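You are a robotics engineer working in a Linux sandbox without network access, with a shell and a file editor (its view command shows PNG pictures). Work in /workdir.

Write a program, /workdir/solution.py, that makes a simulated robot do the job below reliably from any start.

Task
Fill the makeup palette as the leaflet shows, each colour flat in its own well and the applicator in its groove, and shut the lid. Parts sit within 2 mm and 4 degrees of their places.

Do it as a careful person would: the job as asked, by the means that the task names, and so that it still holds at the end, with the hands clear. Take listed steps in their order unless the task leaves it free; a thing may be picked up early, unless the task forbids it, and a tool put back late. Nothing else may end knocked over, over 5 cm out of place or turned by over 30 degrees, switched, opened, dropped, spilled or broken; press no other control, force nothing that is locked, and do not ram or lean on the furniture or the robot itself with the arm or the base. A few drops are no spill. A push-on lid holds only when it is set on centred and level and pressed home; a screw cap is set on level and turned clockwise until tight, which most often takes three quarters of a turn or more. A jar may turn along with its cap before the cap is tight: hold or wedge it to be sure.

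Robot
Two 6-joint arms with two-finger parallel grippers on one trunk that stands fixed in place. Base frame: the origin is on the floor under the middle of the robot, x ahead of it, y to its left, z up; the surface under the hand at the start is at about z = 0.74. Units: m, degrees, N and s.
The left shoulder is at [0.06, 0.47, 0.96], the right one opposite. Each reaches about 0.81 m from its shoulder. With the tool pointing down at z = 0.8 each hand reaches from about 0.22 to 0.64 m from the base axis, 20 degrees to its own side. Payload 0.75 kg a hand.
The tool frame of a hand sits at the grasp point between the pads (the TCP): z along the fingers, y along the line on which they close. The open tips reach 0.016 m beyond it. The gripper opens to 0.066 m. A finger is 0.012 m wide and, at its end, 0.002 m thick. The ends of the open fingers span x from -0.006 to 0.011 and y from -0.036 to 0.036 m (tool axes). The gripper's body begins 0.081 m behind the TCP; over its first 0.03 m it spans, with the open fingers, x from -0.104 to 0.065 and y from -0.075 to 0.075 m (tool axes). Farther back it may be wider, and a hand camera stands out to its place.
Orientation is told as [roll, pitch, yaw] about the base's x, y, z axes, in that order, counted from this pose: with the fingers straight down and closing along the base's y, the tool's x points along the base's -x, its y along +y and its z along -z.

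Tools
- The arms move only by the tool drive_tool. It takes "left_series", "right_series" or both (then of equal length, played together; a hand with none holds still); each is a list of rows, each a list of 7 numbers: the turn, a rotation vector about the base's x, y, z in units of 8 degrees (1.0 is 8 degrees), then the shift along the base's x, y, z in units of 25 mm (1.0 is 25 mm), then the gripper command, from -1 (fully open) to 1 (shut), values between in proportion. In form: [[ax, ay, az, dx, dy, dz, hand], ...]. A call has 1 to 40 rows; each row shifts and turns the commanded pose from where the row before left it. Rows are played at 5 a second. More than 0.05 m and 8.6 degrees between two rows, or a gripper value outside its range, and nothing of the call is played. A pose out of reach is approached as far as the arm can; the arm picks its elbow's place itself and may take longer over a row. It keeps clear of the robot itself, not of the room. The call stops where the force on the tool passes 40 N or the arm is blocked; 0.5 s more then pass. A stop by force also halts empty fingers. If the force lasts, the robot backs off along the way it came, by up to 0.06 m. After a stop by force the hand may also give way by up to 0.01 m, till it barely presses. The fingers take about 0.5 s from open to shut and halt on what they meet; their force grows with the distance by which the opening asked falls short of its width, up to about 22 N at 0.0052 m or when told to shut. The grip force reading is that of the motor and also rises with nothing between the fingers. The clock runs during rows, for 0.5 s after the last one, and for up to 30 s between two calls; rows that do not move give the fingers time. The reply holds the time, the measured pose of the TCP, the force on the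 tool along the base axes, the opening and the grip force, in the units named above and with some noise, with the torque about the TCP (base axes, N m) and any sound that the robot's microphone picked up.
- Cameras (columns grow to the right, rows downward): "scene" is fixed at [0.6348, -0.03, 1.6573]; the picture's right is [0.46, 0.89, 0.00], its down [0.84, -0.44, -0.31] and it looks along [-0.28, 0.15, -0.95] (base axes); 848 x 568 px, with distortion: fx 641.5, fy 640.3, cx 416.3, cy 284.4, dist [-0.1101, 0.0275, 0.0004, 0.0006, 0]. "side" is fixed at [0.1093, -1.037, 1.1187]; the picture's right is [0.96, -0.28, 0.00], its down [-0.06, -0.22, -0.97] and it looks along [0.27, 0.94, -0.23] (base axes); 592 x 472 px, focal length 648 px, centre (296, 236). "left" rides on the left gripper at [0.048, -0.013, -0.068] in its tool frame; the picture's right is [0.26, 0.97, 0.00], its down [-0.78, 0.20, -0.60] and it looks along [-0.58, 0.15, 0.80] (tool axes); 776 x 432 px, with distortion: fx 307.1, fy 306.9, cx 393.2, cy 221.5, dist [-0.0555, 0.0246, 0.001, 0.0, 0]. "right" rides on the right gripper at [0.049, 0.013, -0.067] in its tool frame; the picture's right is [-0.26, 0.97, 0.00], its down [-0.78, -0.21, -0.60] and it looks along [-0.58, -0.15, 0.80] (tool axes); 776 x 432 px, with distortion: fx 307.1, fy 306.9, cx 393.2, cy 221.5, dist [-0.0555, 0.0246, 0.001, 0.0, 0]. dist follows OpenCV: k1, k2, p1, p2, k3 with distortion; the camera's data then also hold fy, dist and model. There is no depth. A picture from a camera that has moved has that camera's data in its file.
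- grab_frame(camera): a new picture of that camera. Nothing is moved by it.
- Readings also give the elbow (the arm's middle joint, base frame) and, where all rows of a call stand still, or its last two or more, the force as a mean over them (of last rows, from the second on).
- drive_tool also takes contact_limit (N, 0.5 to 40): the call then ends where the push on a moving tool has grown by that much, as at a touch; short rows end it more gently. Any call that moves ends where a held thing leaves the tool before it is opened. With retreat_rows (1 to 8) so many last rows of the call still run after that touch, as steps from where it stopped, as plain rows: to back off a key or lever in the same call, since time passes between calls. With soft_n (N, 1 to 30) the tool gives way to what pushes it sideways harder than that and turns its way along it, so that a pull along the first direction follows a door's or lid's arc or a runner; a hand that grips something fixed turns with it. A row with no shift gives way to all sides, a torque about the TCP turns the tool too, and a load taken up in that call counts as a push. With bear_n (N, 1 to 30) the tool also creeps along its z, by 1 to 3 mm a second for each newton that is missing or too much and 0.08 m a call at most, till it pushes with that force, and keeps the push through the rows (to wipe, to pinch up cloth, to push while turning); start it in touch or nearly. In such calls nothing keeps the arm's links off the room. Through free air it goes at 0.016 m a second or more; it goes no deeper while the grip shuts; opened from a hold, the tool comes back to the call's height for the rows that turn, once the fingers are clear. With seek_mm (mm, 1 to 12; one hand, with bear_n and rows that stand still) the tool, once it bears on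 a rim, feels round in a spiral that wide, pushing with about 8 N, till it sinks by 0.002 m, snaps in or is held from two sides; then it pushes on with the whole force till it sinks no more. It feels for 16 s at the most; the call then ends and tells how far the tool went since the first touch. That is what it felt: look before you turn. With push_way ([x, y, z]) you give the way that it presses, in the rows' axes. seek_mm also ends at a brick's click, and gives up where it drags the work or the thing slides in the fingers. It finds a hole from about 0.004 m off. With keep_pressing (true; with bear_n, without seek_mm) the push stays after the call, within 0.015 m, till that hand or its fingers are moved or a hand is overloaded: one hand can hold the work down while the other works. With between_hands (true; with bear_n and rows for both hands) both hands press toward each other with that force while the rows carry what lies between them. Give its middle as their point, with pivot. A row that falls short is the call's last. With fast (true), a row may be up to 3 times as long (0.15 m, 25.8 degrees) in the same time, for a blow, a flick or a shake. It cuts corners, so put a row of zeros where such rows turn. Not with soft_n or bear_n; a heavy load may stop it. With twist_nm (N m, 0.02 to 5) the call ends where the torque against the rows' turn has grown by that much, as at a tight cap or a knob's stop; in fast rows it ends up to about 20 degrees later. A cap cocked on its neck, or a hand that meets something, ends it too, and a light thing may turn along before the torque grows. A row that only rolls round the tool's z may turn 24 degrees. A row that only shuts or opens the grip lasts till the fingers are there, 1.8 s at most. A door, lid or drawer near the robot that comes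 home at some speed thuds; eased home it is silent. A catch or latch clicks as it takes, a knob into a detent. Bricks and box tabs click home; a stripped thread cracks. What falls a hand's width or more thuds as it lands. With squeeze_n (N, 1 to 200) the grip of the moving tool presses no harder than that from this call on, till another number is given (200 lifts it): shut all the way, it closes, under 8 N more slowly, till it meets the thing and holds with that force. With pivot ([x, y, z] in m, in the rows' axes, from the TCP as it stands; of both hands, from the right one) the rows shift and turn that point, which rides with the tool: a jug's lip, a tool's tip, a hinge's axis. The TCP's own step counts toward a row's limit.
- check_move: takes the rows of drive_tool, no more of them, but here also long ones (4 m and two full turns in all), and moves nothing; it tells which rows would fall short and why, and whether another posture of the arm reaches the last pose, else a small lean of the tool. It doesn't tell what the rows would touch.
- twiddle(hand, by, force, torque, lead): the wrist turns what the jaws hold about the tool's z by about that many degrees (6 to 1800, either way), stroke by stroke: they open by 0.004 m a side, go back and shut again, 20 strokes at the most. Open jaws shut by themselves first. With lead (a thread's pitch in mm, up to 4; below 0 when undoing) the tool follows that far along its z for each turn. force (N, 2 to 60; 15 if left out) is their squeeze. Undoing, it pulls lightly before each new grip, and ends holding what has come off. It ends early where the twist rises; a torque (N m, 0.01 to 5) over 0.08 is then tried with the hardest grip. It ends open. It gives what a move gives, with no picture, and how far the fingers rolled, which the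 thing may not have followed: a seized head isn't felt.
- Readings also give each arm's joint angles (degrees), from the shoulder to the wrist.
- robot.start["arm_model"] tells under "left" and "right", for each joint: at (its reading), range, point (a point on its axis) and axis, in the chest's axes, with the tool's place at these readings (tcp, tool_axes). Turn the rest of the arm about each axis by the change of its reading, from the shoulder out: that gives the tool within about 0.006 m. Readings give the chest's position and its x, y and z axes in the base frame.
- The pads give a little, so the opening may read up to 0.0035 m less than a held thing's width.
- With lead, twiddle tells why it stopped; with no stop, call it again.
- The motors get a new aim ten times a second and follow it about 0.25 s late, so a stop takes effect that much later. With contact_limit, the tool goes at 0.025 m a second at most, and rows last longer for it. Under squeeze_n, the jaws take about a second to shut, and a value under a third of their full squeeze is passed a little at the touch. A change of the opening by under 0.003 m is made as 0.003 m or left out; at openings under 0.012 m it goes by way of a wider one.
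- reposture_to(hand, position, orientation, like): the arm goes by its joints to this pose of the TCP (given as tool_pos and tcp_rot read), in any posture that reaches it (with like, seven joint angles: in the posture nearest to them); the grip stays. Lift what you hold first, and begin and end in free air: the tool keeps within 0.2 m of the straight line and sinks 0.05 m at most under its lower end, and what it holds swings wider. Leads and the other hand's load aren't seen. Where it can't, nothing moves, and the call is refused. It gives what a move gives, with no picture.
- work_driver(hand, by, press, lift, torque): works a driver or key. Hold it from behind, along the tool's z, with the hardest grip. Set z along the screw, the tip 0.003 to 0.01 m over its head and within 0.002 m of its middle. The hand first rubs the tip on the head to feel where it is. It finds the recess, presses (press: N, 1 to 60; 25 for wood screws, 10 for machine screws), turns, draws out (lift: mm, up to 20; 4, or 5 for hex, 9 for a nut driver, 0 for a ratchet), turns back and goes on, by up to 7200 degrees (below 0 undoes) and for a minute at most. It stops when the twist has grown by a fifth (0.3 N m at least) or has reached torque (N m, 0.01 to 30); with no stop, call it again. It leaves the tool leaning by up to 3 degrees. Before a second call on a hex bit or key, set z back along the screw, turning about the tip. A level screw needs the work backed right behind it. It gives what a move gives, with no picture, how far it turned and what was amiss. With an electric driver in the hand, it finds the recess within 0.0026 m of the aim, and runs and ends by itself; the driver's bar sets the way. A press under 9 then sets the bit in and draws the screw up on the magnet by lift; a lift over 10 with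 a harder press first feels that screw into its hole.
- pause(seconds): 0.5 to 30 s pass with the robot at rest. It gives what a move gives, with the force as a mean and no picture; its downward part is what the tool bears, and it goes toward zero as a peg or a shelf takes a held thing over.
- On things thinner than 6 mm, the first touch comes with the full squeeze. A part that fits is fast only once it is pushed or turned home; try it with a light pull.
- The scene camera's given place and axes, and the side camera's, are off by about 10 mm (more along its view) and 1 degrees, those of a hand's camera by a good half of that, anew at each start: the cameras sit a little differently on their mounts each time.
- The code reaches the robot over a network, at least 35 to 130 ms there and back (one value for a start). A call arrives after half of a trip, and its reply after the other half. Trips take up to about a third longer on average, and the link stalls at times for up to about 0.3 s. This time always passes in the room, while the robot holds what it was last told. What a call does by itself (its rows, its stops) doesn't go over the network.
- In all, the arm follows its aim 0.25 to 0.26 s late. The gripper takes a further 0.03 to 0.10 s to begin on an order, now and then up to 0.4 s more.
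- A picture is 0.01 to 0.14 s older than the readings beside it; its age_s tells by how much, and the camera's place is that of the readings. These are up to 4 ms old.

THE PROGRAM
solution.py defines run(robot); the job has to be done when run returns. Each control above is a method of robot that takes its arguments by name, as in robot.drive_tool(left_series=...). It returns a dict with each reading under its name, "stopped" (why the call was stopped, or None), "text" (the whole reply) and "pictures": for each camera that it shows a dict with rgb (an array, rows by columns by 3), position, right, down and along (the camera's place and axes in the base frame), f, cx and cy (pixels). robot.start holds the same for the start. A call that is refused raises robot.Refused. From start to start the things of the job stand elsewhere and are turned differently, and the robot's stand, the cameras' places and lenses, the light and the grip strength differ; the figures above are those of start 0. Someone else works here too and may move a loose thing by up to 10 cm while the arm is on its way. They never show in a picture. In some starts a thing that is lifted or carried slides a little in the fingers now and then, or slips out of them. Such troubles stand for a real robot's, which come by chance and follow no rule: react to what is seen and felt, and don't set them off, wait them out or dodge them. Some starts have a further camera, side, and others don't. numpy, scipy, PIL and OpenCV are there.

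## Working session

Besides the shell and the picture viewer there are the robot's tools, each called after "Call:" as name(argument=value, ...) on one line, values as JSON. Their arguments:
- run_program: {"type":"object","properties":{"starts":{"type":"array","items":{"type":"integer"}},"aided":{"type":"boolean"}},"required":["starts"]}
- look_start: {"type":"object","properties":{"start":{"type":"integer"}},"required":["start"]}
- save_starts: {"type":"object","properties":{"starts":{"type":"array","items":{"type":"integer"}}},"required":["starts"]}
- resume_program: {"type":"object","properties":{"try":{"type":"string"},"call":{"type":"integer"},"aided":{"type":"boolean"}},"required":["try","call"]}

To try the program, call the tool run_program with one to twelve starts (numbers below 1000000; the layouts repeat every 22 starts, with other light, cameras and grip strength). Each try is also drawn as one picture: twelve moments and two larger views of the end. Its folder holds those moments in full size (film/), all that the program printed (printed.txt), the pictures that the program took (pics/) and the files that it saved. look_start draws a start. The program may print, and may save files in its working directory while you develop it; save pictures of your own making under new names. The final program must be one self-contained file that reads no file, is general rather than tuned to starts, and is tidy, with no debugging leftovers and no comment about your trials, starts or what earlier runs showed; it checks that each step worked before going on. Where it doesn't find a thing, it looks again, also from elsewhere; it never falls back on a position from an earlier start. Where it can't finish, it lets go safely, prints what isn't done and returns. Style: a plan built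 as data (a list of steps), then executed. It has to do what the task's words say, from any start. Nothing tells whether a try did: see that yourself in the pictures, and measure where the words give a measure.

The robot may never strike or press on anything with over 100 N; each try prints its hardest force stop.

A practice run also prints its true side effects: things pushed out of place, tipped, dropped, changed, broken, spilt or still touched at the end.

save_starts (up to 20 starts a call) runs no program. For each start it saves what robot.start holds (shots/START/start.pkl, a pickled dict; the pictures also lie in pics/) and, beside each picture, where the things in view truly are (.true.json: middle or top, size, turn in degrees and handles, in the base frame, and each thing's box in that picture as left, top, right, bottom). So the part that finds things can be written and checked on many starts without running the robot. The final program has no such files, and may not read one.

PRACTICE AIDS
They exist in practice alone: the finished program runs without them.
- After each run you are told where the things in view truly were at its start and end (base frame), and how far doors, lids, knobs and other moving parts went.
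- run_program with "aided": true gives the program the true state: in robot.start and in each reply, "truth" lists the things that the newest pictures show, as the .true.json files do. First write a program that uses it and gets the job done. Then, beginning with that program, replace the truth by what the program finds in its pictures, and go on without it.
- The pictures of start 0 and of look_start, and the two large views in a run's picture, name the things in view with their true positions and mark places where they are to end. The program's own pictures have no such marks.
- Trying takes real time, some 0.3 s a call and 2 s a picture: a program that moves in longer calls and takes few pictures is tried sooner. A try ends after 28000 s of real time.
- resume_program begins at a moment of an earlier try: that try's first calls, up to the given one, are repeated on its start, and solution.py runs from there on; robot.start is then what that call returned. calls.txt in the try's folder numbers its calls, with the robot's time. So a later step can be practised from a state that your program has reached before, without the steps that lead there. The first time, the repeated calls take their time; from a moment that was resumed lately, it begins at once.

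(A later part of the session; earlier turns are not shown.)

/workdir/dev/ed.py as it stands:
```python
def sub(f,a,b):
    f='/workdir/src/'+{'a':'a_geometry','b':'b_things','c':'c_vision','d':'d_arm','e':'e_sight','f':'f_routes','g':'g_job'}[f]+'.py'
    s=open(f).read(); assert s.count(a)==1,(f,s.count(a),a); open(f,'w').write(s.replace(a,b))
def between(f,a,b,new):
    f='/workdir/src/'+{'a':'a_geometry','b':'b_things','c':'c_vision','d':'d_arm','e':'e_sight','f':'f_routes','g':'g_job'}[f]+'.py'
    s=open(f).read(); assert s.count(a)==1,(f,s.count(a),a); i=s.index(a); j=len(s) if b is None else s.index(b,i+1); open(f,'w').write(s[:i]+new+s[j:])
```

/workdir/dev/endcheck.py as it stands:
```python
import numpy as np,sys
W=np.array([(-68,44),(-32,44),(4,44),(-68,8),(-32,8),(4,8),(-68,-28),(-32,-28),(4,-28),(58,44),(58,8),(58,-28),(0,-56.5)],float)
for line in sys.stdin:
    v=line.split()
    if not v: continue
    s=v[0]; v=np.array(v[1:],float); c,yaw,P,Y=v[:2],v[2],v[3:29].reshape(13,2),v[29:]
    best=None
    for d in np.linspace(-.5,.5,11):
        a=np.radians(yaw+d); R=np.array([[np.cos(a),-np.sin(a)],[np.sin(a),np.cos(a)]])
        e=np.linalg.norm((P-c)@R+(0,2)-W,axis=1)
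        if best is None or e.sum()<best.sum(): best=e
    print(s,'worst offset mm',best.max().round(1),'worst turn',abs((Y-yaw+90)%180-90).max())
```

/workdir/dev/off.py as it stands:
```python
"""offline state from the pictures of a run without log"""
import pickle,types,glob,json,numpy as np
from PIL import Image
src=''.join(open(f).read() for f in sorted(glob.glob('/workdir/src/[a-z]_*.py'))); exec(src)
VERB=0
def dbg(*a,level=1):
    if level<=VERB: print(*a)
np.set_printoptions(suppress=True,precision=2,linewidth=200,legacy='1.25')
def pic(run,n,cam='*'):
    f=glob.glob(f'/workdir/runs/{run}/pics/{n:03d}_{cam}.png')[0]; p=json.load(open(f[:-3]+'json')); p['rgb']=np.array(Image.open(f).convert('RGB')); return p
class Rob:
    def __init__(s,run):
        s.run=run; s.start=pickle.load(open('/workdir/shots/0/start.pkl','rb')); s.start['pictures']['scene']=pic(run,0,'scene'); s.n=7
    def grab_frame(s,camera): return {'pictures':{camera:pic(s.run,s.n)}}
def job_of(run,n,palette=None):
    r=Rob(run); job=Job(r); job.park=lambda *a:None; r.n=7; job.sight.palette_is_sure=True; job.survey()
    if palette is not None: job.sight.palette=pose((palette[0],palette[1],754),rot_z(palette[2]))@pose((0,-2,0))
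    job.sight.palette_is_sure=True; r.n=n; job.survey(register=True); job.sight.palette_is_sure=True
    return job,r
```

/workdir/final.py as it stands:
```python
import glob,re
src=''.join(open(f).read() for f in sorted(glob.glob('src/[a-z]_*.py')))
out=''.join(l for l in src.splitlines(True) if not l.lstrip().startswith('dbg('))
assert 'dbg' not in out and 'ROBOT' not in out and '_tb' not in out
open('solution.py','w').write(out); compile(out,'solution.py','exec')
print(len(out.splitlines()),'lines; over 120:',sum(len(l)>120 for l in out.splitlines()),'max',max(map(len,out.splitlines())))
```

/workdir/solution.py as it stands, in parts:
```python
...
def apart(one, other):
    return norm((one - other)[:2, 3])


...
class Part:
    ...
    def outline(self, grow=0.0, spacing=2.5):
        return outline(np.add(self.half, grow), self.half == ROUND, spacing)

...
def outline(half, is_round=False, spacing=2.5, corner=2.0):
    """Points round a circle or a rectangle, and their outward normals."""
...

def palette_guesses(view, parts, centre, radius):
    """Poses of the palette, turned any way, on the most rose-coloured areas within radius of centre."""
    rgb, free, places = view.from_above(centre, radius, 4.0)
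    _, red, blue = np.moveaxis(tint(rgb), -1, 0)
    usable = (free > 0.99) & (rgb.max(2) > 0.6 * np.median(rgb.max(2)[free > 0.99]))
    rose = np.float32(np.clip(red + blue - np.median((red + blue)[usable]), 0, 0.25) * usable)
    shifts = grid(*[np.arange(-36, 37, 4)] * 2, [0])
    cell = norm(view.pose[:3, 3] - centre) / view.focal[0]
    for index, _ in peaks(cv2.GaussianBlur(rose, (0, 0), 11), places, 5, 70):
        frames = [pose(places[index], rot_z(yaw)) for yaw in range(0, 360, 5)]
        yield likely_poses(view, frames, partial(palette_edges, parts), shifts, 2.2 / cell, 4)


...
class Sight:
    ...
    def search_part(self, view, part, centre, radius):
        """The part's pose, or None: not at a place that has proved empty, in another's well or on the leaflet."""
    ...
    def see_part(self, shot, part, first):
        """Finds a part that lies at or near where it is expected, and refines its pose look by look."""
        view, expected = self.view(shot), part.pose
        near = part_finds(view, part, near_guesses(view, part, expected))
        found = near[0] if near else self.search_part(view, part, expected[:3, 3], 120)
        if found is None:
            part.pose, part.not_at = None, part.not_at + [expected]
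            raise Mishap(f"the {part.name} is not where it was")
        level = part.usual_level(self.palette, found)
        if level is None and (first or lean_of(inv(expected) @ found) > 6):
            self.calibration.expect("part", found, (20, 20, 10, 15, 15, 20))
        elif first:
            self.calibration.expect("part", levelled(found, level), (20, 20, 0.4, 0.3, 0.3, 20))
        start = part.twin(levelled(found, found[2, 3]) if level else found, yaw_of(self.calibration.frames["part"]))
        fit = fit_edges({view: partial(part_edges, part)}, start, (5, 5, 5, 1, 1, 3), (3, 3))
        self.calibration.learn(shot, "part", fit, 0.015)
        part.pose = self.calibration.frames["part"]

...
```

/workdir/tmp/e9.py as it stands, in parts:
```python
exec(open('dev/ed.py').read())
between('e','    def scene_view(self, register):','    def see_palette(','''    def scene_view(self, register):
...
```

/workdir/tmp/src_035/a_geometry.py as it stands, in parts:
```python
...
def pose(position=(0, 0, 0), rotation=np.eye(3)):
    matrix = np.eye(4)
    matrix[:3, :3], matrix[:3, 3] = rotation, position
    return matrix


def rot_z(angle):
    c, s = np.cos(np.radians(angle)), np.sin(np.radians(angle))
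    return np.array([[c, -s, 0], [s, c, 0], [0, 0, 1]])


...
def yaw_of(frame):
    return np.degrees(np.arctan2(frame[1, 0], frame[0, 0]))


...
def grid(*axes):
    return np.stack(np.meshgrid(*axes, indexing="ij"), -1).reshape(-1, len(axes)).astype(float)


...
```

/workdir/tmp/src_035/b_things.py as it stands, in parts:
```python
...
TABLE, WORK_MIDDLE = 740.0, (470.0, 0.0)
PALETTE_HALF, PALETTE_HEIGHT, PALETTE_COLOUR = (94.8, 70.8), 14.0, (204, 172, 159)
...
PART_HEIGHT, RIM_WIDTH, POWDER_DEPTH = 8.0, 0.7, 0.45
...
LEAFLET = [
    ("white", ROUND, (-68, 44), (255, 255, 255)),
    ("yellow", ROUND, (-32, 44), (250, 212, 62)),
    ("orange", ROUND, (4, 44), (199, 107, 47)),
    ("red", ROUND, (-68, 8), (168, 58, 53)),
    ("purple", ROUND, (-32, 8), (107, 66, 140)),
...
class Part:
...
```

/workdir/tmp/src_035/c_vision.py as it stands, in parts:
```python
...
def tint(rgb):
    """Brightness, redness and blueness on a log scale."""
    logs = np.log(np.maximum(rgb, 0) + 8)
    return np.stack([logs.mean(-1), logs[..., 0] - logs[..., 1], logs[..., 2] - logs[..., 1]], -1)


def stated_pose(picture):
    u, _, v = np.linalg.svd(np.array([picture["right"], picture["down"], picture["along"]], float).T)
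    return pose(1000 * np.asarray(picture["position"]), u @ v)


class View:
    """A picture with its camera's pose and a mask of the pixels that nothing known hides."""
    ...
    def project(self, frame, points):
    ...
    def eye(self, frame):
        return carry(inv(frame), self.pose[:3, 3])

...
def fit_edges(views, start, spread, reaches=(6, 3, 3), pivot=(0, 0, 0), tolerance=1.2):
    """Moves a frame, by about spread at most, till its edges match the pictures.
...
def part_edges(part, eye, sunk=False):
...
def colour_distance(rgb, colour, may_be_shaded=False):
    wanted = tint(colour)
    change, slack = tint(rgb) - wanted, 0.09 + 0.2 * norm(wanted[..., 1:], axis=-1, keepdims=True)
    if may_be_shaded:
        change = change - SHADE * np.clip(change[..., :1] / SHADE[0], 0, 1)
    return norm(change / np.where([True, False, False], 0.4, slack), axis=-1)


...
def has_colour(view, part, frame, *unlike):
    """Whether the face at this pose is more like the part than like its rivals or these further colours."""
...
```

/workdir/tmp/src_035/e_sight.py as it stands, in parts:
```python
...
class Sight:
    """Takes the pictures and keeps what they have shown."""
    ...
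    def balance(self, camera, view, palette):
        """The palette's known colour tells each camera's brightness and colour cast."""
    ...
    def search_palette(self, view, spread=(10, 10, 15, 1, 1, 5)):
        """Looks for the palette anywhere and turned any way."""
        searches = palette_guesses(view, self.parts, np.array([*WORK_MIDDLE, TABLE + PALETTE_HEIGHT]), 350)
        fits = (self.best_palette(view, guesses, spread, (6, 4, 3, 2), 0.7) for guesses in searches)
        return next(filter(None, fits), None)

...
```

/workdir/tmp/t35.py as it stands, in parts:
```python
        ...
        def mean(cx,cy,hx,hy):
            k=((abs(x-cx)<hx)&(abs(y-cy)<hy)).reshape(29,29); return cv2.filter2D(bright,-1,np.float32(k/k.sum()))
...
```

View /workdir/tmp/m.png

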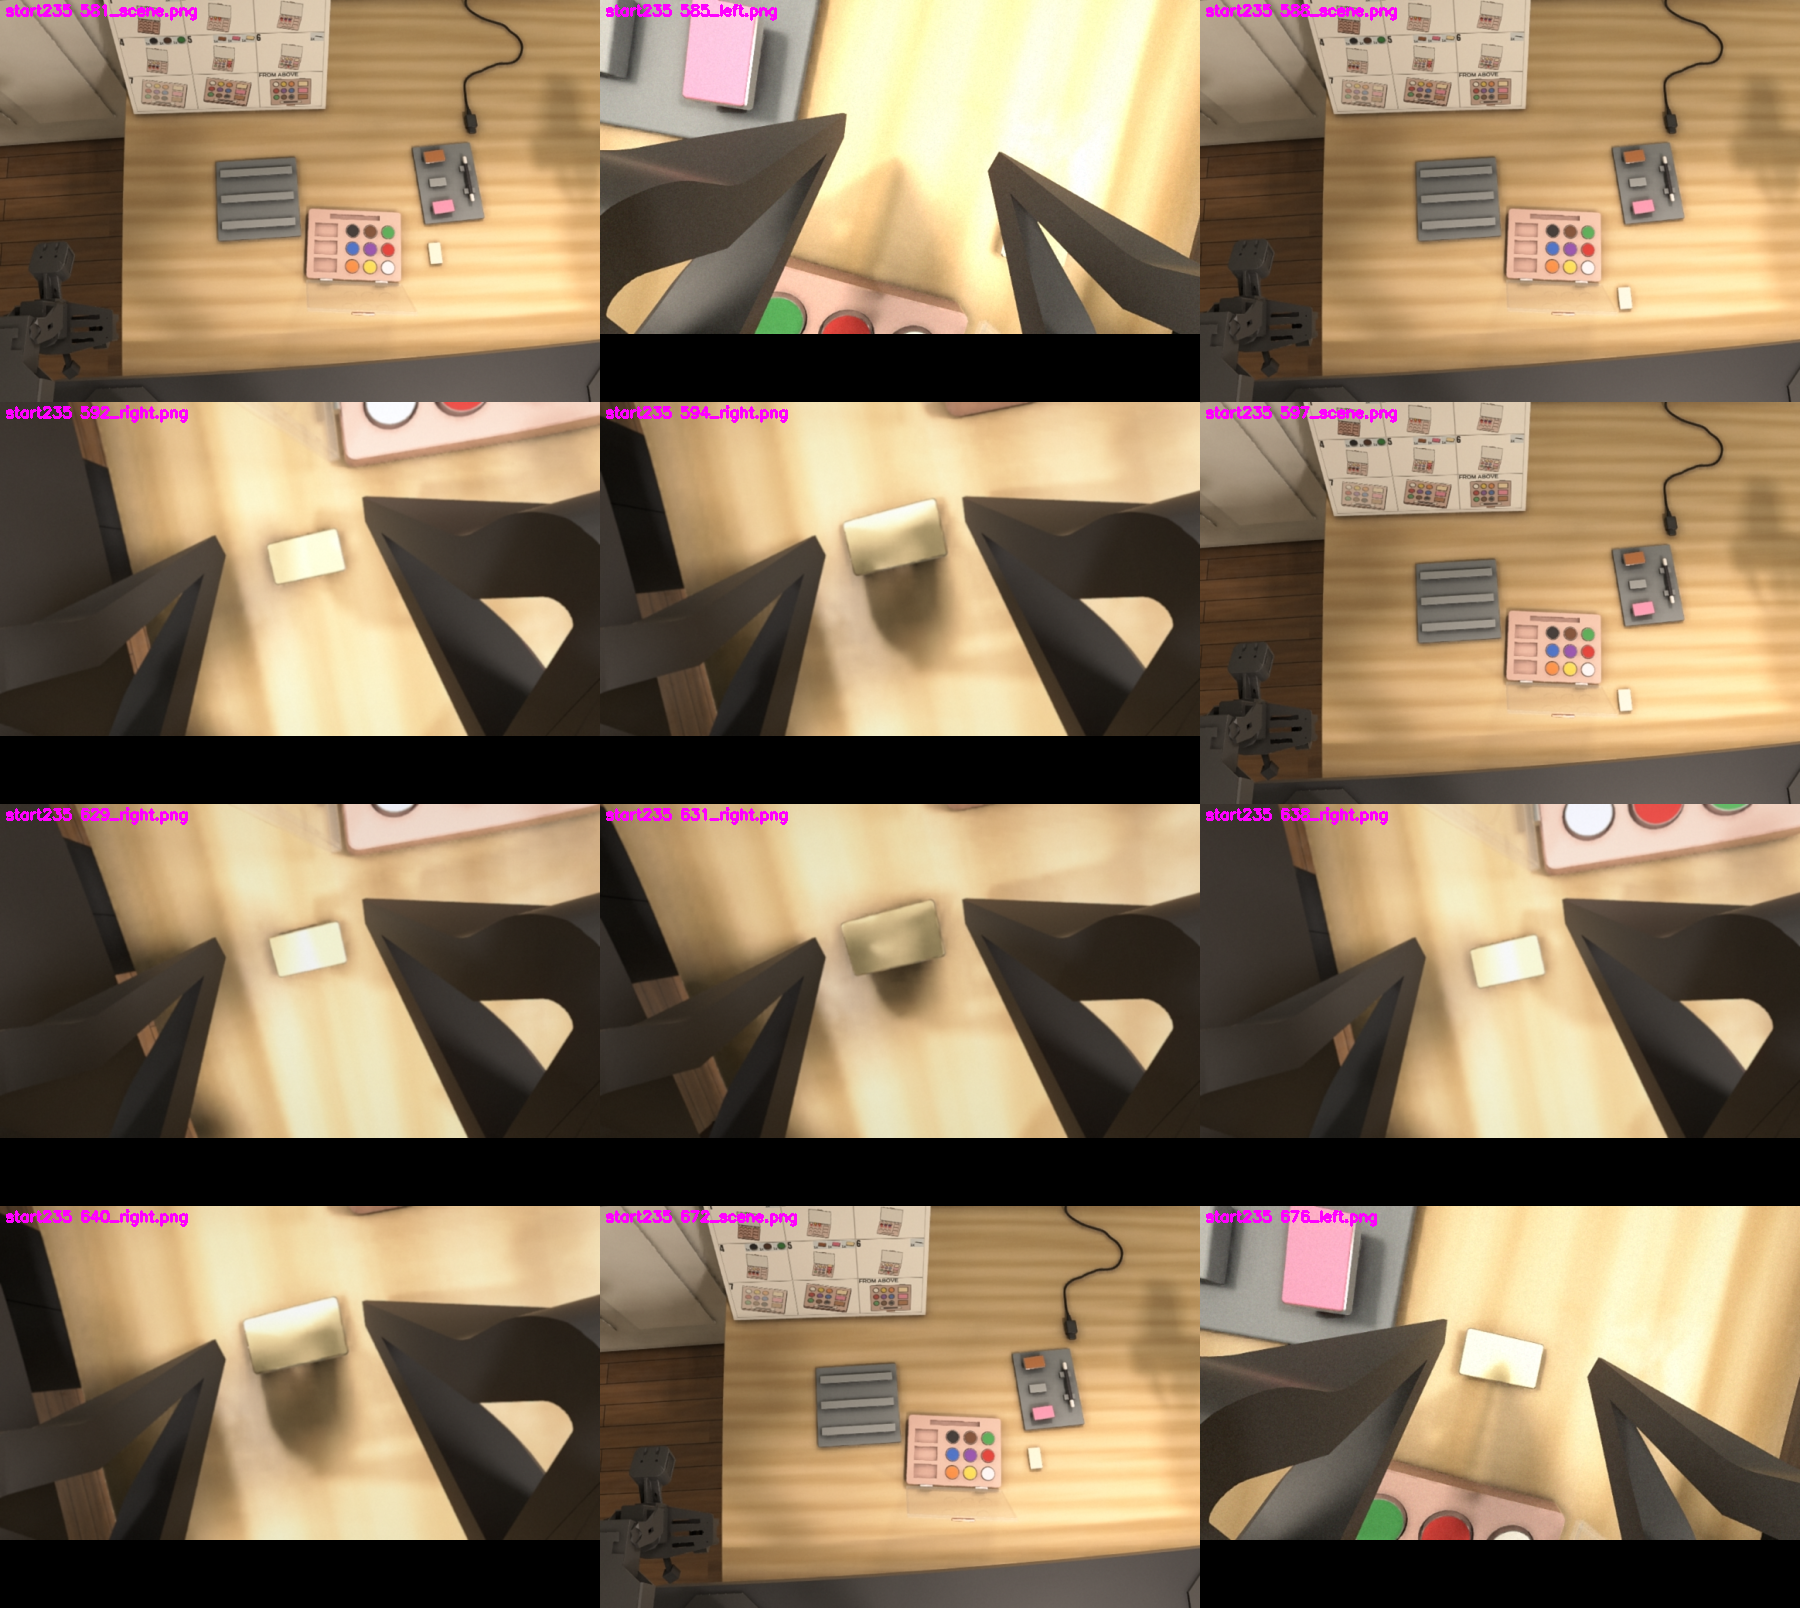

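```bash
cd /workdir; grep -n "def colour_distance" -A16 src/c_vision.py; grep -n "def colour_at" -A12 src/c_vision.py; grep -n "rivals" src/*.py; grep -n "LEAFLET = " -A22 src/b_things.py; grep -n "def approach" -A32 src/g_job.py; grep -n "def next_grasp" -A12 src/g_job.py; ls dev tmp | head -100 | tr '\n' ' '
```

```text
238:def colour_distance(rgb, colour, may_be_shaded=False):
239-    wanted = tint(colour)
240-    change, slack = tint(rgb) - wanted, 0.09 + 0.2 * norm(wanted[..., 1:], axis=-1, keepdims=True)
241-    if may_be_shaded:
242-        change = change - SHADE * np.clip(change[..., :1] / SHADE[0], 0, 1)
243-    return norm(change / np.where([True, False, False], 0.4, slack), axis=-1)
244-
245-
246-def peaks(scores, places, count, spacing):
247-    """The indices of the highest scores, of which no two lie closer than the spacing."""
248-    scores, chosen = scores.copy(), []
249-    for _ in range(count):
250-        index = np.unravel_index(scores.argmax(), scores.shape)
251-        chosen.append((index, scores[index]))
252-        scores[..., norm(places - places[index[-2:]], axis=2) < spacing] = -np.inf
253-    return chosen
254-
74:    def colour_at(self, frame, points):
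75-        pixels = self.project(frame, points)[None]
76-        shown = sample(self.free, pixels)[0] > 0.99
77-        return np.median(sample(self.rgb, pixels)[0][shown], 0) if shown.sum() >= 4 else None
78-
79-    def from_above(self, centre, half, cell):
80-        """The picture laid onto the level plane through centre: colours, mask and each cell's place."""
81-        steps = np.arange(-half, half + cell / 2, cell)
82-        places = (grid(steps, steps, [0]) + centre).reshape(len(steps), len(steps), 3)
83-        pixels = self.project(np.eye(4), places)
84-        return sample(self.rgb, pixels), sample(self.free, pixels), places
85-
86-    def across(self, frame, model):
src/b_things.py:40:        self.rivals = [other for _, size, _, other in LEAFLET if size == half and other != colour]
src/b_things.py:83:        self.rivals = [PALETTE_COLOUR, BLACK]
src/c_vision.py:287:    """Whether the face at this pose is more like the part than like its rivals or these further colours."""
src/c_vision.py:291:    own, *others = colour_distance(seen, np.array([part.colour, *part.rivals, *unlike]), may_be_shaded=True)
18:LEAFLET = [
19-    ("white", ROUND, (-68, 44), (255, 255, 255)),
20-    ("yellow", ROUND, (-32, 44), (250, 212, 62)),
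21-    ("orange", ROUND, (4, 44), (199, 107, 47)),
22-    ("red", ROUND, (-68, 8), (168, 58, 53)),
23-    ("purple", ROUND, (-32, 8), (107, 66, 140)),
24-    ("blue", ROUND, (4, 8), (55, 91, 164)),
25-    ("green", ROUND, (-68, -28), (73, 153, 83)),
26-    ("brown", ROUND, (-32, -28), (82, 58, 43)),
27-    ("black", ROUND, (4, -28), BLACK),
28-    ("highlighter", OBLONG, (58, 44), (255, 245, 205)),
29-    ("blusher", OBLONG, (58, 8), (255, 168, 203)),
30-    ("bronzer", OBLONG, (58, -28), (165, 108, 67)),
31-    ("applicator", STICK, (0, -56.5), BLACK),
32-]
33-
34-
35-class Part:
36-    levels, height_slack, lean_slack = (RAIL_LEVEL, TABLE + PART_HEIGHT), 4, 4
37-
38-    def __init__(self, name, half, well, colour):
39-        self.name, self.half, self.colour = name, half, np.array(colour, float)
40-        self.rivals = [other for _, size, _, other in LEAFLET if size == half and other != colour]
311:    def approach(self, part, choose_grasp):
312-        """Brings a hand over the part and returns the grasp that suits where it is seen from there."""
313-        for _ in range(3):
314-            planned, grasp = part.pose, choose_grasp(part)
315-            stance = grasp.take
316-            dbg('grasp', part.name, stance.arm.name, np.round(stance[1:]), np.round(grasp.give[1:]), round(grasp.strain, 1), grasp.target[:3, 3])
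317-            part.tried.append(grasp)
318-            self.travel(stance.arm, hand_pose(stance, planned[:3, 3] + 30 * UP))
319-            stance.arm.open_to(part.width_across(planned, stance.heading) + 16)
320-            self.sight.see_part(self.sight.shoot(stance.arm), part, first=True)
321-            turn = yaw_of(inv(planned) @ part.twin(part.pose, yaw_of(planned)))
322-            if self.lies_as(part, planned, stance, 12) and abs(turn) < 10:
323-                return grasp._replace(take=stance._replace(heading=stance.heading + turn))
324-            part.tried.pop()
325-        raise Mishap(f"the {part.name} doesn't stay in one place")
326-
327-    def take(self, part, stance):
328-        """Grips the part by its upper half, or as low as it gets on the palette, and lifts it."""
329-        arm, point, before = stance.arm, grip_point(stance), part.pose
330-        arm.go_straight(hand_pose(stance, before[:3, 3] + 8 * UP), 8)
331-        self.sight.see_part(self.sight.shoot(arm), part, first=False)
332-        if not self.lies_as(part, before, stance, 8):
333-            raise Mishap(f"the {part.name} doesn't lie as it seemed to")
334-        top, width = part.pose[:3, 3], part.width_across(part.pose, stance.heading)
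335-        goal = top - GRIP_DEPTH * UP
336-        if off_palette(self.sight.palette, top) < 0:
337-            goal[2] = TABLE + PALETTE_HEIGHT + TIP_OVERHANG
338-        arm.open_to(width + 9)
339-        part.missed, part.may_have_fallen = part.missed + [stance.heading], True
340-        for last in (False, False, True):
341-            missing = arm.sink(point, goal, 1.4, top[2] - goal[2] - 1)
342-            arm.relax()
343-            arrived = abs(missing[2]) < 1.3 and norm(missing[:2]) < 2.2 and arm.height_of(point) > goal[2] - 2
295:    def next_grasp(self, part):
296-        best = self.easiest_way(part, self.sight.palette, [])
297-        if best.strain > 6:
298-            self.survey()
299-            best = self.easiest_way(part, self.sight.palette, self.bare_spots(part, self.sight.palette))
300-        if best.strain == np.inf:
301-            self.bring_palette_near()
302-            raise Mishap(f"no hand can bring the {part.name} to its well")
303-        return best
304-
305-    def lies_as(self, part, planned, stance, shift):
306-        """Whether the part is near enough to the planned pose for the grasp that was chosen."""
307-        was_flat, is_flat = (bool(part.usual_level(self.sight.palette, frame)) for frame in (planned, part.pose))
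dev: a1.py a2.py a3.py a4.py a5.py a6.py a7.py a8.py a9.py arr.py b1.py b2.py b3.py base.py bk.py c1.py cache.py colstat.py drop.py ds.py e1.py e10.py e2.py e3.py e4.py e5.py e6.py e7.py e8.py e9.py ed.py endcheck.py f1.py f2.py f3.py f4.py f5.py fin.py flip.py g1.py g2.py g3.py geo.py h1.py harvest.py harvest2.py hl1.py hl2.py hook.py ins.py k1.py k2.py k3.sh k3_tail.py kin.py lead.py lib.py lk.py m2.py m3.py mk.py mont.py moves.py off.py ov.py ovs.py pic.py pp.py rel.py rel.sh rel2.py replay.py state.py t1.py t2.py t3.py t4.py t5.py t6.py t7.py t8.py t9.py tr.py u1.py u2.py u3.py u4.py u5.py u6.py u7.py u8.py u9.py unused.py v0.py w1.py w2.py w3.py w4.py w5.py 
```

```bash
cd /workdir; grep -n "^SHADE" -B1 -A1 src/*.py; grep -n "def tint" -A6 src/c_vision.py; cat > tmp/r6.py <<'EOF'
exec(open('/workdir/dev/off.py').read())
run='035_start235'
hl=[Part(*r) for r in LEAFLET if r[0]=='highlighter'][0]
# gains from the palette in the right camera
for n,box in ((592,(360,180,430,220)),(594,(340,160,425,205)),(631,(340,155,425,200)),(640,(340,150,425,195))):
    rgb=pic(run,n)['rgb'][box[1]:box[3],box[0]:box[2]].reshape(-1,3).astype(float)
    seen=np.median(rgb,0)
    print(n,seen)
    for g in (1.0,0.9,0.8):
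        print('   gain',g,colour_distance(seen*g,np.array([hl.colour,*hl.rivals]),may_be_shaded=True), tint(seen*g)-tint(hl.colour))
p=pic(run,592)['rgb']; print('palette',np.median(p[45:65,470:600].reshape(-1,3),0),PALETTE_COLOUR)
for n in (17,19,25):
    p=pic(run,n)
    v=View(p,stated_pose(p)); parts=[Part(*r) for r in LEAFLET]
    S=Sight(Rob(run),[],parts); fit=S.search_palette(v)
    if fit: S.balance('right',v,fit.pose); print(n,S.gains['right'])
EOF
python3 tmp/r6.py
```

```text
src/c_vision.py-8-
src/c_vision.py:9:SHADE = np.array([-0.55, 0.045, -0.075])       # what a hand's shadow adds to a tint
src/c_vision.py-10-DARKER, BLUER = -unit(np.ones(3)), unit(np.array([0.1, -0.3, 0.95]))
30:def tint(rgb):
31-    """Brightness, redness and blueness on a log scale."""
32-    logs = np.log(np.maximum(rgb, 0) + 8)
33-    return np.stack([logs.mean(-1), logs[..., 0] - logs[..., 1], logs[..., 2] - logs[..., 1]], -1)
34-
35-
36-def stated_pose(picture):
592 [254. 254. 221.]
   gain 1.0 [0.44 2.9  3.1 ] [ 0.03 -0.04  0.04]
   gain 0.9 [0.52 2.87 2.95] [-0.07 -0.04  0.04]
   gain 0.8 [0.66 2.86 2.79] [-0.18 -0.04  0.04]
594 [202. 178. 131.]
   gain 1.0 [0.75 3.01 1.85] [-0.32  0.08 -0.12]
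   gain 0.9 [0.61 2.96 1.72] [-0.42  0.08 -0.12]
   gain 0.8 [0.46 2.92 1.61] [-0.53  0.08 -0.12]
631 [192. 169. 124.]
   gain 1.0 [0.71 2.99 1.77] [-0.37  0.08 -0.12]
   gain 0.9 [0.57 2.95 1.66] [-0.47  0.08 -0.12]
   gain 0.8 [0.46 2.91 1.57] [-0.58  0.08 -0.12]
640 [211. 186. 138.]
   gain 1.0 [0.76 2.99 1.93] [-0.28  0.08 -0.11]
   gain 0.9 [0.63 2.95 1.79] [-0.38  0.08 -0.11]
   gain 0.8 [0.47 2.9  1.67] [-0.49  0.08 -0.11]
palette [252. 230. 216.] (204, 172, 159)
17 [0.93 0.97 0.99]
19 [0.95 0.98 1.  ]
25 [0.99 1.05 1.07]
```

```bash
cd /workdir; grep -n "def part_edges" -A34 src/c_vision.py; grep -n "def fit_edges" -A50 src/c_vision.py; sed -n 86,125p src/c_vision.py; cat > tmp/r7.py <<'EOF'
exec(open('/workdir/dev/off.py').read())
run='035_start235'
hl=[Part(*r) for r in LEAFLET if r[0]=='highlighter'][0]
for n,px in ((592,(397,199)),(594,(381,175)),(629,(398,188)),(631,(378,173)),(638,(398,204)),(640,(382,168))):
    p=pic(run,n); v=View(p,stated_pose(p),np.array([.95,.98,1]))
    places=grid(np.arange(200,500,1.),np.arange(-250,50,1.),[TABLE+PART_HEIGHT])
    at=places[norm(v.project(np.eye(4),places)-px,axis=1).argmin()]
    out=[]
    for yaw in range(0,180,10):
        f=fit_edges({v:partial(part_edges,hl)},pose(at,rot_z(yaw)),(15,15,12,.3,.3,8),(10,6,3,3),tolerance=1.0)
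        out.append(f)
    b=max(out,key=lambda f:f.count)
    print(n,at,b.pose[:3,3],round(yaw_of(b.pose)),'support',round(b.support,2),b.count,len(part_edges(hl,v.eye(b.pose)).points),has_colour(v,hl,b.pose))
EOF
python3 tmp/r7.py
```

```text
182:def part_edges(part, eye, sunk=False):
183-    if part.half == STICK:
184-        return applicator_edges(eye, sunk)
185-    level = part.colour.mean()
186-    rim = np.interp(level, (170, 240, 255), (RIM_WIDTH, 0.55, 0.05))      # light colours merge with the bright rim
187-    step = PALE_STEPS.get(part.name, part.colour - level + 0.05 * (level - 150))
188-    points, normals = part.outline(-rim, 2.0)
189-    return edges(points - POWDER_DEPTH * UP, left_of(normals), unit(np.array(step)))
190-
191-
192-def silhouette(middle, half, radius, eye, count):
193-    """Points and tangents round a box with rounded edges as it is seen from eye."""
194-    toward = unit(eye - middle)
195-    aside = unit(np.cross(toward, (1, 0, 0)))
196-    angles = np.radians(np.arange(7.5, 375, 15))[:, None]
197-    normals = np.cos(angles) * aside + np.sin(angles) * np.cross(toward, aside)
198-    corners = middle + np.sign(normals) * np.subtract(half, radius) + radius * normals
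199-    way = np.r_[0, np.cumsum(norm(np.diff(corners, axis=0), axis=1))]
200-    marks = np.linspace(0, way[-1], count, endpoint=False)
201-    points, ahead = (np.stack([np.interp(marks + on, way, axis) for axis in corners.T], 1) for on in (0, 0.05))
202-    return points, unit(ahead - points)
203-
204-
205-def applicator_edges(eye, sunk):
206-    """The white tips and the black handle, without joints and shaded undersides. Sunk, the handle has no outline."""
207-    tip, handle, pieces = ((8, 4, 4), 3.8, -DARKER), ((34, 3.4, 3.4), 1.5, DARKER), []
208-    for middle, (half, radius, colour) in ((-42, tip), (42, tip), (0, handle))[:2 if sunk else 3]:
209-        points, tangents = silhouette((middle, 0, -4), half, radius, eye, 30)
210-        lit = np.cross(tangents, unit(eye - points))[:, 2] > -0.3
211-        used = lit & (abs(abs(points[:, 0]) - 34) > 3)
212-        pieces.append(edges(points[used], tangents[used], colour))
213-    return joined(pieces)
214-
215-
216-def palette_edges(parts, eye):
111:def fit_edges(views, start, spread, reaches=(6, 3, 3), pivot=(0, 0, 0), tolerance=1.2):
112-    """Moves a frame, by about spread at most, till its edges match the pictures.
113-
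114-    views maps each View to a function that gives the edges to be seen from an eye point."""
115-    step, stiffness = np.zeros(6), np.diag(1 / np.square(spread))
116-    for reach in reaches:
117-        frame = start @ nudge(step, pivot)
118-        models = [model(view.eye(frame)) for view, model in views.items()]
119-        found = [view.find_edges(frame, seen, reach) for view, seen in zip(views, models)]
120-        hits, normals, strength, in_sight = map(np.concatenate, zip(*found))
121-
122-        def misses(guess):
123-            moved = start @ nudge(guess, pivot)
124-            pixels = np.vstack([view.project(moved, seen.points) for view, seen in zip(views, models)])
125-            return np.where(in_sight, ((pixels - hits) * normals).sum(1), 0)
126-
127-        slopes = jacobian(misses, step)
128-        for _ in range(5):
129-            miss = misses(step)
130-            weighted = slopes.T * (2 * strength / (1 + (5 * miss / reach) ** 2))
131-            step = step - np.linalg.solve(weighted @ slopes + stiffness, weighted @ miss + stiffness @ step)
132-    matched = int(np.sum((strength > 0) & (abs(misses(step)) < tolerance)))
133-    return Fit(start @ nudge(step, pivot), matched / max(in_sight.sum(), 1), matched, weighted @ slopes)
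134-
135-
136-def likely_poses(view, frames, model, shifts, blur, count):
137-    """Tries every frame at every shift and returns the few, well apart, at which the edges agree best."""
138-    logs = cv2.GaussianBlur(np.log(view.rgb + 10), (0, 0), blur)
139-    slopes = [cv2.Sobel(logs, -1, *axis) * view.free[..., None] * (blur / 8) for axis in ((1, 0), (0, 1))]
140-    scores = []
141-    for frame in frames:
142-        seen = model(view.eye(frame))
143-        seen = Edges(*(field[::1 + len(field) // 200] for field in seen))
144-        normals, pixels = view.across(frame, seen)[1], view.project(frame, seen.points + shifts[:, None])
145-        rise = sum((sample(slope, pixels) * seen.colours).sum(2) * normals[:, i] for i, slope in enumerate(slopes))
146-        scores.append(np.tanh(rise / 0.08).sum(1))
147-    scores, chosen = np.array(scores), []
148-    for _ in range(count):
149-        i, j = np.unravel_index(scores.argmax(), scores.shape)
150-        chosen.append(frames[i] @ pose(shifts[j]))
151-        alike = [abs(wrap(yaw_of(frame) - yaw_of(frames[i]))) < 10 for frame in frames]
152-        scores[np.ix_(alike, norm(shifts - shifts[j], axis=1) < 7)] = -np.inf
153-    return chosen
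154-
155-
156-# ---------------------------------------------------------------- what the fingers, parts and palette look like
157-
158-def finger_edges(width, _eye):
159-    """The outline of both fingertips as the hand's camera sees it, in the tool frame."""
160-    lines = [((13.6, 12.8, -10.5), (8.3, 1.7, 15.5), 12), ((9.1, 0, 15.5), (-1.5, 0, 15.5), 8),
161-             ((-1.5, 0, 15.5), (-14.3, 3.45, -20.5), 16)]
    def across(self, frame, model):
        """Where the edges fall in the picture, and their normals there."""
        pixels = self.project(frame, model.points)
        along = unit(self.project(frame, model.points + 0.1 * model.tangents) - pixels)
        return pixels, np.c_[along[:, 1], -along[:, 0]]

    def find_edges(self, frame, model, reach):
        """Looks across each edge for its step of colour: pixels, normals, strengths, and which are in sight."""
        pixels, normals = self.across(frame, model)
        offsets = np.arange(-reach - 1, reach + 1.1, 0.5)
        lines = pixels[:, None] + offsets[:, None] * normals[:, None]
        echoes = lines + (self.project(frame, model.points + model.echoes) - pixels)[:, None]
        colours, free = (sample(self.rgb, lines) + sample(self.rgb, echoes)) / 2, sample(self.free, lines)
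        levels = (colours * model.colours[:, None]).sum(2)
        steps = (levels[:, 2:] - levels[:, :-2]) / (norm(colours, axis=2).max(1)[:, None] + 20)
        steps, offsets = steps * (free[:, 1:-1] > 0.99), offsets[1:-1]
        is_peak = steps[:, 1:-1] >= np.maximum(steps[:, :-2], steps[:, 2:])
        best = (is_peak * (steps * np.exp(-0.5 * (offsets / reach) ** 2))[:, 1:-1]).argmax(1) + 1
        before, peak, after = (steps[np.arange(len(best)), best + i] for i in (-1, 0, 1))
        in_sight = free[:, abs(np.arange(free.shape[1]) - free.shape[1] // 2) <= 4].min(1) > 0.99
        clear = in_sight & (peak >= np.maximum(before, after)) & (peak > 0.012)
        offset = offsets[best] + clear * 0.25 * (after - before) / np.maximum(2 * peak - before - after, 1e-9)
        return pixels + offset[:, None] * normals, normals, clear * np.clip(peak / 0.04, 0, 1), in_sight


def fit_edges(views, start, spread, reaches=(6, 3, 3), pivot=(0, 0, 0), tolerance=1.2):
    """Moves a frame, by about spread at most, till its edges match the pictures.

    views maps each View to a function that gives the edges to be seen from an eye point."""
    step, stiffness = np.zeros(6), np.diag(1 / np.square(spread))
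    for reach in reaches:
        frame = start @ nudge(step, pivot)
        models = [model(view.eye(frame)) for view, model in views.items()]
        found = [view.find_edges(frame, seen, reach) for view, seen in zip(views, models)]
        hits, normals, strength, in_sight = map(np.concatenate, zip(*found))

        def misses(guess):
            moved = start @ nudge(guess, pivot)
            pixels = np.vstack([view.project(moved, seen.points) for view, seen in zip(views, models)])
            return np.where(in_sight, ((pixels - hits) * normals).sum(1), 0)
592 [ 282. -102.  748.] [ 280.1  -102.42  744.68] -1 support 1.0 66 66 True
594 [ 279. -103.  748.] [ 277.24 -102.51  742.66] 0 support 0.8 53 66 True
629 [283. -99. 748.] [283.07 -98.76 746.47] -1 support 1.0 66 66 True
631 [281. -99. 748.] [280.5  -99.25 746.7 ] 179 support 0.61 40 66 True
638 [ 282. -103.  748.] [ 280.56 -102.49  744.82] -1 support 1.0 66 66 True
640 [ 278. -103.  748.] [ 276.93 -102.27  742.09] 0 support 0.92 61 66 True
```

```bash
cd /workdir; cat > tmp/r8.py <<'EOF'
exec(open('/workdir/dev/off.py').read())
run='035_start235'
hl=[Part(*r) for r in LEAFLET if r[0]=='highlighter'][0]
rng=np.random.default_rng(0)
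def faint(v,at): return fit_edges({v:partial(part_edges,hl)},at,(2,2,1,.3,.3,2),(8,4,3))
for n,c in ((594,(277.24,-102.51,742.66)),(631,(280.5,-99.25,746.7)),(640,(276.9,-102.3,742.1))):
    p=pic(run,n); v=View(p,stated_pose(p),np.array([.95,.98,1]))
    true=[faint(v,pose(np.array(c)+rng.normal(0,(.8,.8,.8)),rot_z(rng.normal(0,1)))) for _ in range(20)]
    print(n,'true',np.percentile([f.support for f in true],(0,50,100)),np.mean([has_colour(v,hl,f.pose) for f in true]))
    false=[]
    for _ in range(300):
        d=rng.uniform(-45,45,2)
        if norm(d)<8: continue
        f=faint(v,pose(np.array(c)+(*d,0),rot_z(rng.uniform(0,180))))
        if has_colour(v,hl,f.pose): false.append(f.support)
    print('   false',len(false),np.percentile(false,(50,90,99,100)))
p=pic(run,585); v=View(p,stated_pose(p))
places=grid(np.arange(200,500,1.),np.arange(-250,50,1.),[TABLE+PART_HEIGHT])
c=places[norm(v.project(np.eye(4),places)-(400,190),axis=1).argmin()]
false=[faint(v,pose(c+(*rng.uniform(-12,12,2),0),rot_z(rng.uniform(0,180)))).support for _ in range(300)]
print('empty',np.percentile(false,(50,90,99,100)))
EOF
python3 tmp/r8.py
```

```text
594 true [0.8  0.82 0.83] 1.0
   false 275 [0.05 0.12 0.36 0.39]
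631 true [0.59 0.61 0.64] 1.0
   false 282 [0.05 0.12 0.27 0.5 ]
640 true [0.92 0.94 0.97] 1.0
   false 269 [0.05 0.12 0.37 0.58]
empty [0.   0.05 0.08 0.08]
```

```bash
cd /workdir; cat > tmp/e10.py <<'EOF'
exec(open('dev/ed.py').read())
sub('c','''def palette_guesses(view, parts, centre, radius):''','''def shows_faintly(view, part, expected):
    """Whether enough of the part shows at this very place; the hand's shadow may hide much of a pale one's outline."""
    fit = fit_edges({view: partial(part_edges, part)}, expected, (2, 2, 1, 0.3, 0.3, 2), (8, 4, 3))
    return fit.support > 0.5 and apart(fit.pose, expected) < 2.5 and has_colour(view, part, fit.pose)


def palette_guesses(view, parts, centre, radius):''')
sub('e','''        found = near[0] if near else self.search_part(view, part, expected[:3, 3], 120)
''','''        if not near and not first and shows_faintly(view, part, expected):
            dbg('faint', part.name)
            return
        found = near[0] if near else self.search_part(view, part, expected[:3, 3], 120)
''')
EOF
python3 tmp/e10.py; python3 final.py; python3 dev/unused.py; diff tmp/final_035.py solution.py
```

```text
1821 lines; over 120: 0 max 120
def run
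local finger_edges _eye
526a527,532
> def shows_faintly(view, part, expected):
>     """Whether enough of the part shows at this very place; the hand's shadow may hide much of a pale one's outline."""
>     fit = fit_edges({view: partial(part_edges, part)}, expected, (2, 2, 1, 0.3, 0.3, 2), (8, 4, 3))
>     return fit.support > 0.5 and apart(fit.pose, expected) < 2.5 and has_colour(view, part, fit.pose)
> 
> 
998a1005,1006
>         if not near and not first and shows_faintly(view, part, expected):
>             return
```

Call:
run_program(starts=[235])

```text
start 235: the program ran to its end; ended at 1719 s after 971 calls; force stops 0; side effects: none; picture: runs/036_start235/film.png
truly, at the start (base frame, m): makeup palette middle [0.536, 0.007, 0.748], turned 79.0 degrees; white eyeshadow pan middle [0.515, 0.16, 0.76], turned -90.0 degrees; yellow eyeshadow pan middle [0.46, 0.16, 0.76], turned -90.0 degrees; orange eyeshadow pan middle [0.57, 0.215, 0.76], turned -90.0 degrees; red eyeshadow pan middle [0.46, 0.27, 0.76], turned -90.0 degrees; purple eyeshadow pan middle [0.57, 0.16, 0.76], turned -90.0 degrees; blue eyeshadow pan middle [0.515, 0.27, 0.76], turned -90.0 degrees; green eyeshadow pan middle [0.46, 0.215, 0.76], turned -90.0 degrees; brown eyeshadow pan middle [0.57, 0.27, 0.76], turned -90.0 degrees; black eyeshadow pan middle [0.515, 0.215, 0.76], turned -90.0 degrees; highlighter pan middle [0.525, -0.164, 0.76], turned -85.0 degrees; blusher pan middle [0.47, -0.166, 0.76], turned -85.0 degrees; bronzer pan middle [0.58, -0.162, 0.76], turned -85.0 degrees; applicator middle [0.527, -0.229, 0.76], turned 2.0 degrees; eyeshadow board middle [0.515, 0.215, 0.748], turned -90.0 degrees; palette lid middle [0.432, 0.027,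 0.82], turned to 113.5 degrees (shut 0.0, open 115.0)
truly, at the end (base frame, m): makeup palette middle [0.401, 0.024, 0.748], turned 84.0 degrees; white eyeshadow pan middle [0.353, -0.04, 0.753], turned -128.0 degrees; yellow eyeshadow pan middle [0.356, -0.004, 0.753], turned -129.0 degrees; orange eyeshadow pan middle [0.36, 0.032, 0.753], turned -164.0 degrees; red eyeshadow pan middle [0.389, -0.043, 0.753], turned -92.0 degrees; purple eyeshadow pan middle [0.393, -0.008, 0.753], turned -127.0 degrees; blue eyeshadow pan middle [0.396, 0.028, 0.753], turned -139.0 degrees; green eyeshadow pan middle [0.425, -0.048, 0.753], turned -97.0 degrees; brown eyeshadow pan middle [0.428, -0.012, 0.753], turned -126.0 degrees; black eyeshadow pan middle [0.432, 0.024, 0.753], turned -121.0 degrees; highlighter pan middle [0.365, 0.086, 0.753], turned -96.0 degrees; blusher pan middle [0.402, 0.082, 0.753], turned -96.0 degrees; bronzer pan middle [0.438, 0.078, 0.753], turned -95.0 degrees; applicator middle [0.46, 0.018, 0.753], turned -96.0 degrees; blue towel middle [0.376, -0.736, 0.745], its own corners [[0.37, -0.791, 0.748], [0.241, -0.905, 0.743], [0.483, -0.907, 0.743], [0.529, -0.609, 0.743]], 72% lying open; eyeshadow board middle [0.515, 0.215, 0.748], turned -90.0 degrees
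truly, parts that move: palette lid turns from 0 (shut) to 115 (open) degrees: 113.5 at the start, -0 to 115 on the way, -0 at the end
put in the highlighter: the highlighter doesn't lie flat in its well
put in the bronzer: the bronzer doesn't go into its well
put in the applicator: the fingers don't get round the applicator
The palette is filled and shut.
```

```bash
cd /workdir; ls runs | tail -4; diff tmp/final_035.py solution.py; python3 -m py_compile solution.py && echo compiles; cat runs/036_start235/printed.txt; python3 dev/endcheck.py <<'EOF'
235 401 24 84 353 -40 356 -4 360 32 389 -43 393 -8 396 28 425 -48 428 -12 432 24 365 86 402 82 438 78 460 18 -96 -96 -95 -96
EOF
for d in runs/034_start213 runs/035_start214 runs/035_start235 runs/036_start235; do stat -c '%y %n' $d/pics/000_scene.png $d/film.png; done; nproc; uptime
```

```text
035_start223
035_start224
035_start235
036_start235
526a527,532
> def shows_faintly(view, part, expected):
>     """Whether enough of the part shows at this very place; the hand's shadow may hide much of a pale one's outline."""
>     fit = fit_edges({view: partial(part_edges, part)}, expected, (2, 2, 1, 0.3, 0.3, 2), (8, 4, 3))
>     return fit.support > 0.5 and apart(fit.pose, expected) < 2.5 and has_colour(view, part, fit.pose)
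> 
> 
998a1005,1006
>         if not near and not first and shows_faintly(view, part, expected):
>             return
compiles
put in the highlighter: the highlighter doesn't lie flat in its well
put in the bronzer: the bronzer doesn't go into its well
put in the applicator: the fingers don't get round the applicator
The palette is filled and shut.
235 worst offset mm 1.6 worst turn 1.0
1970-01-01 00:00:00.000000000 +0000 runs/034_start213/pics/000_scene.png
1970-01-01 00:00:00.000000000 +0000 runs/034_start213/film.png
1970-01-01 00:00:00.000000000 +0000 runs/035_start214/pics/000_scene.png
1970-01-01 00:00:00.000000000 +0000 runs/035_start214/film.png
1970-01-01 00:00:00.000000000 +0000 runs/035_start235/pics/000_scene.png
1970-01-01 00:00:00.000000000 +0000 runs/035_start235/film.png
1970-01-01 00:00:00.000000000 +0000 runs/036_start235/pics/000_scene.png
1970-01-01 00:00:00.000000000 +0000 runs/036_start235/film.png
2
 01:48:46 up 21:54,  0 users,  load average: 0.00, 0.00, 0.00
```

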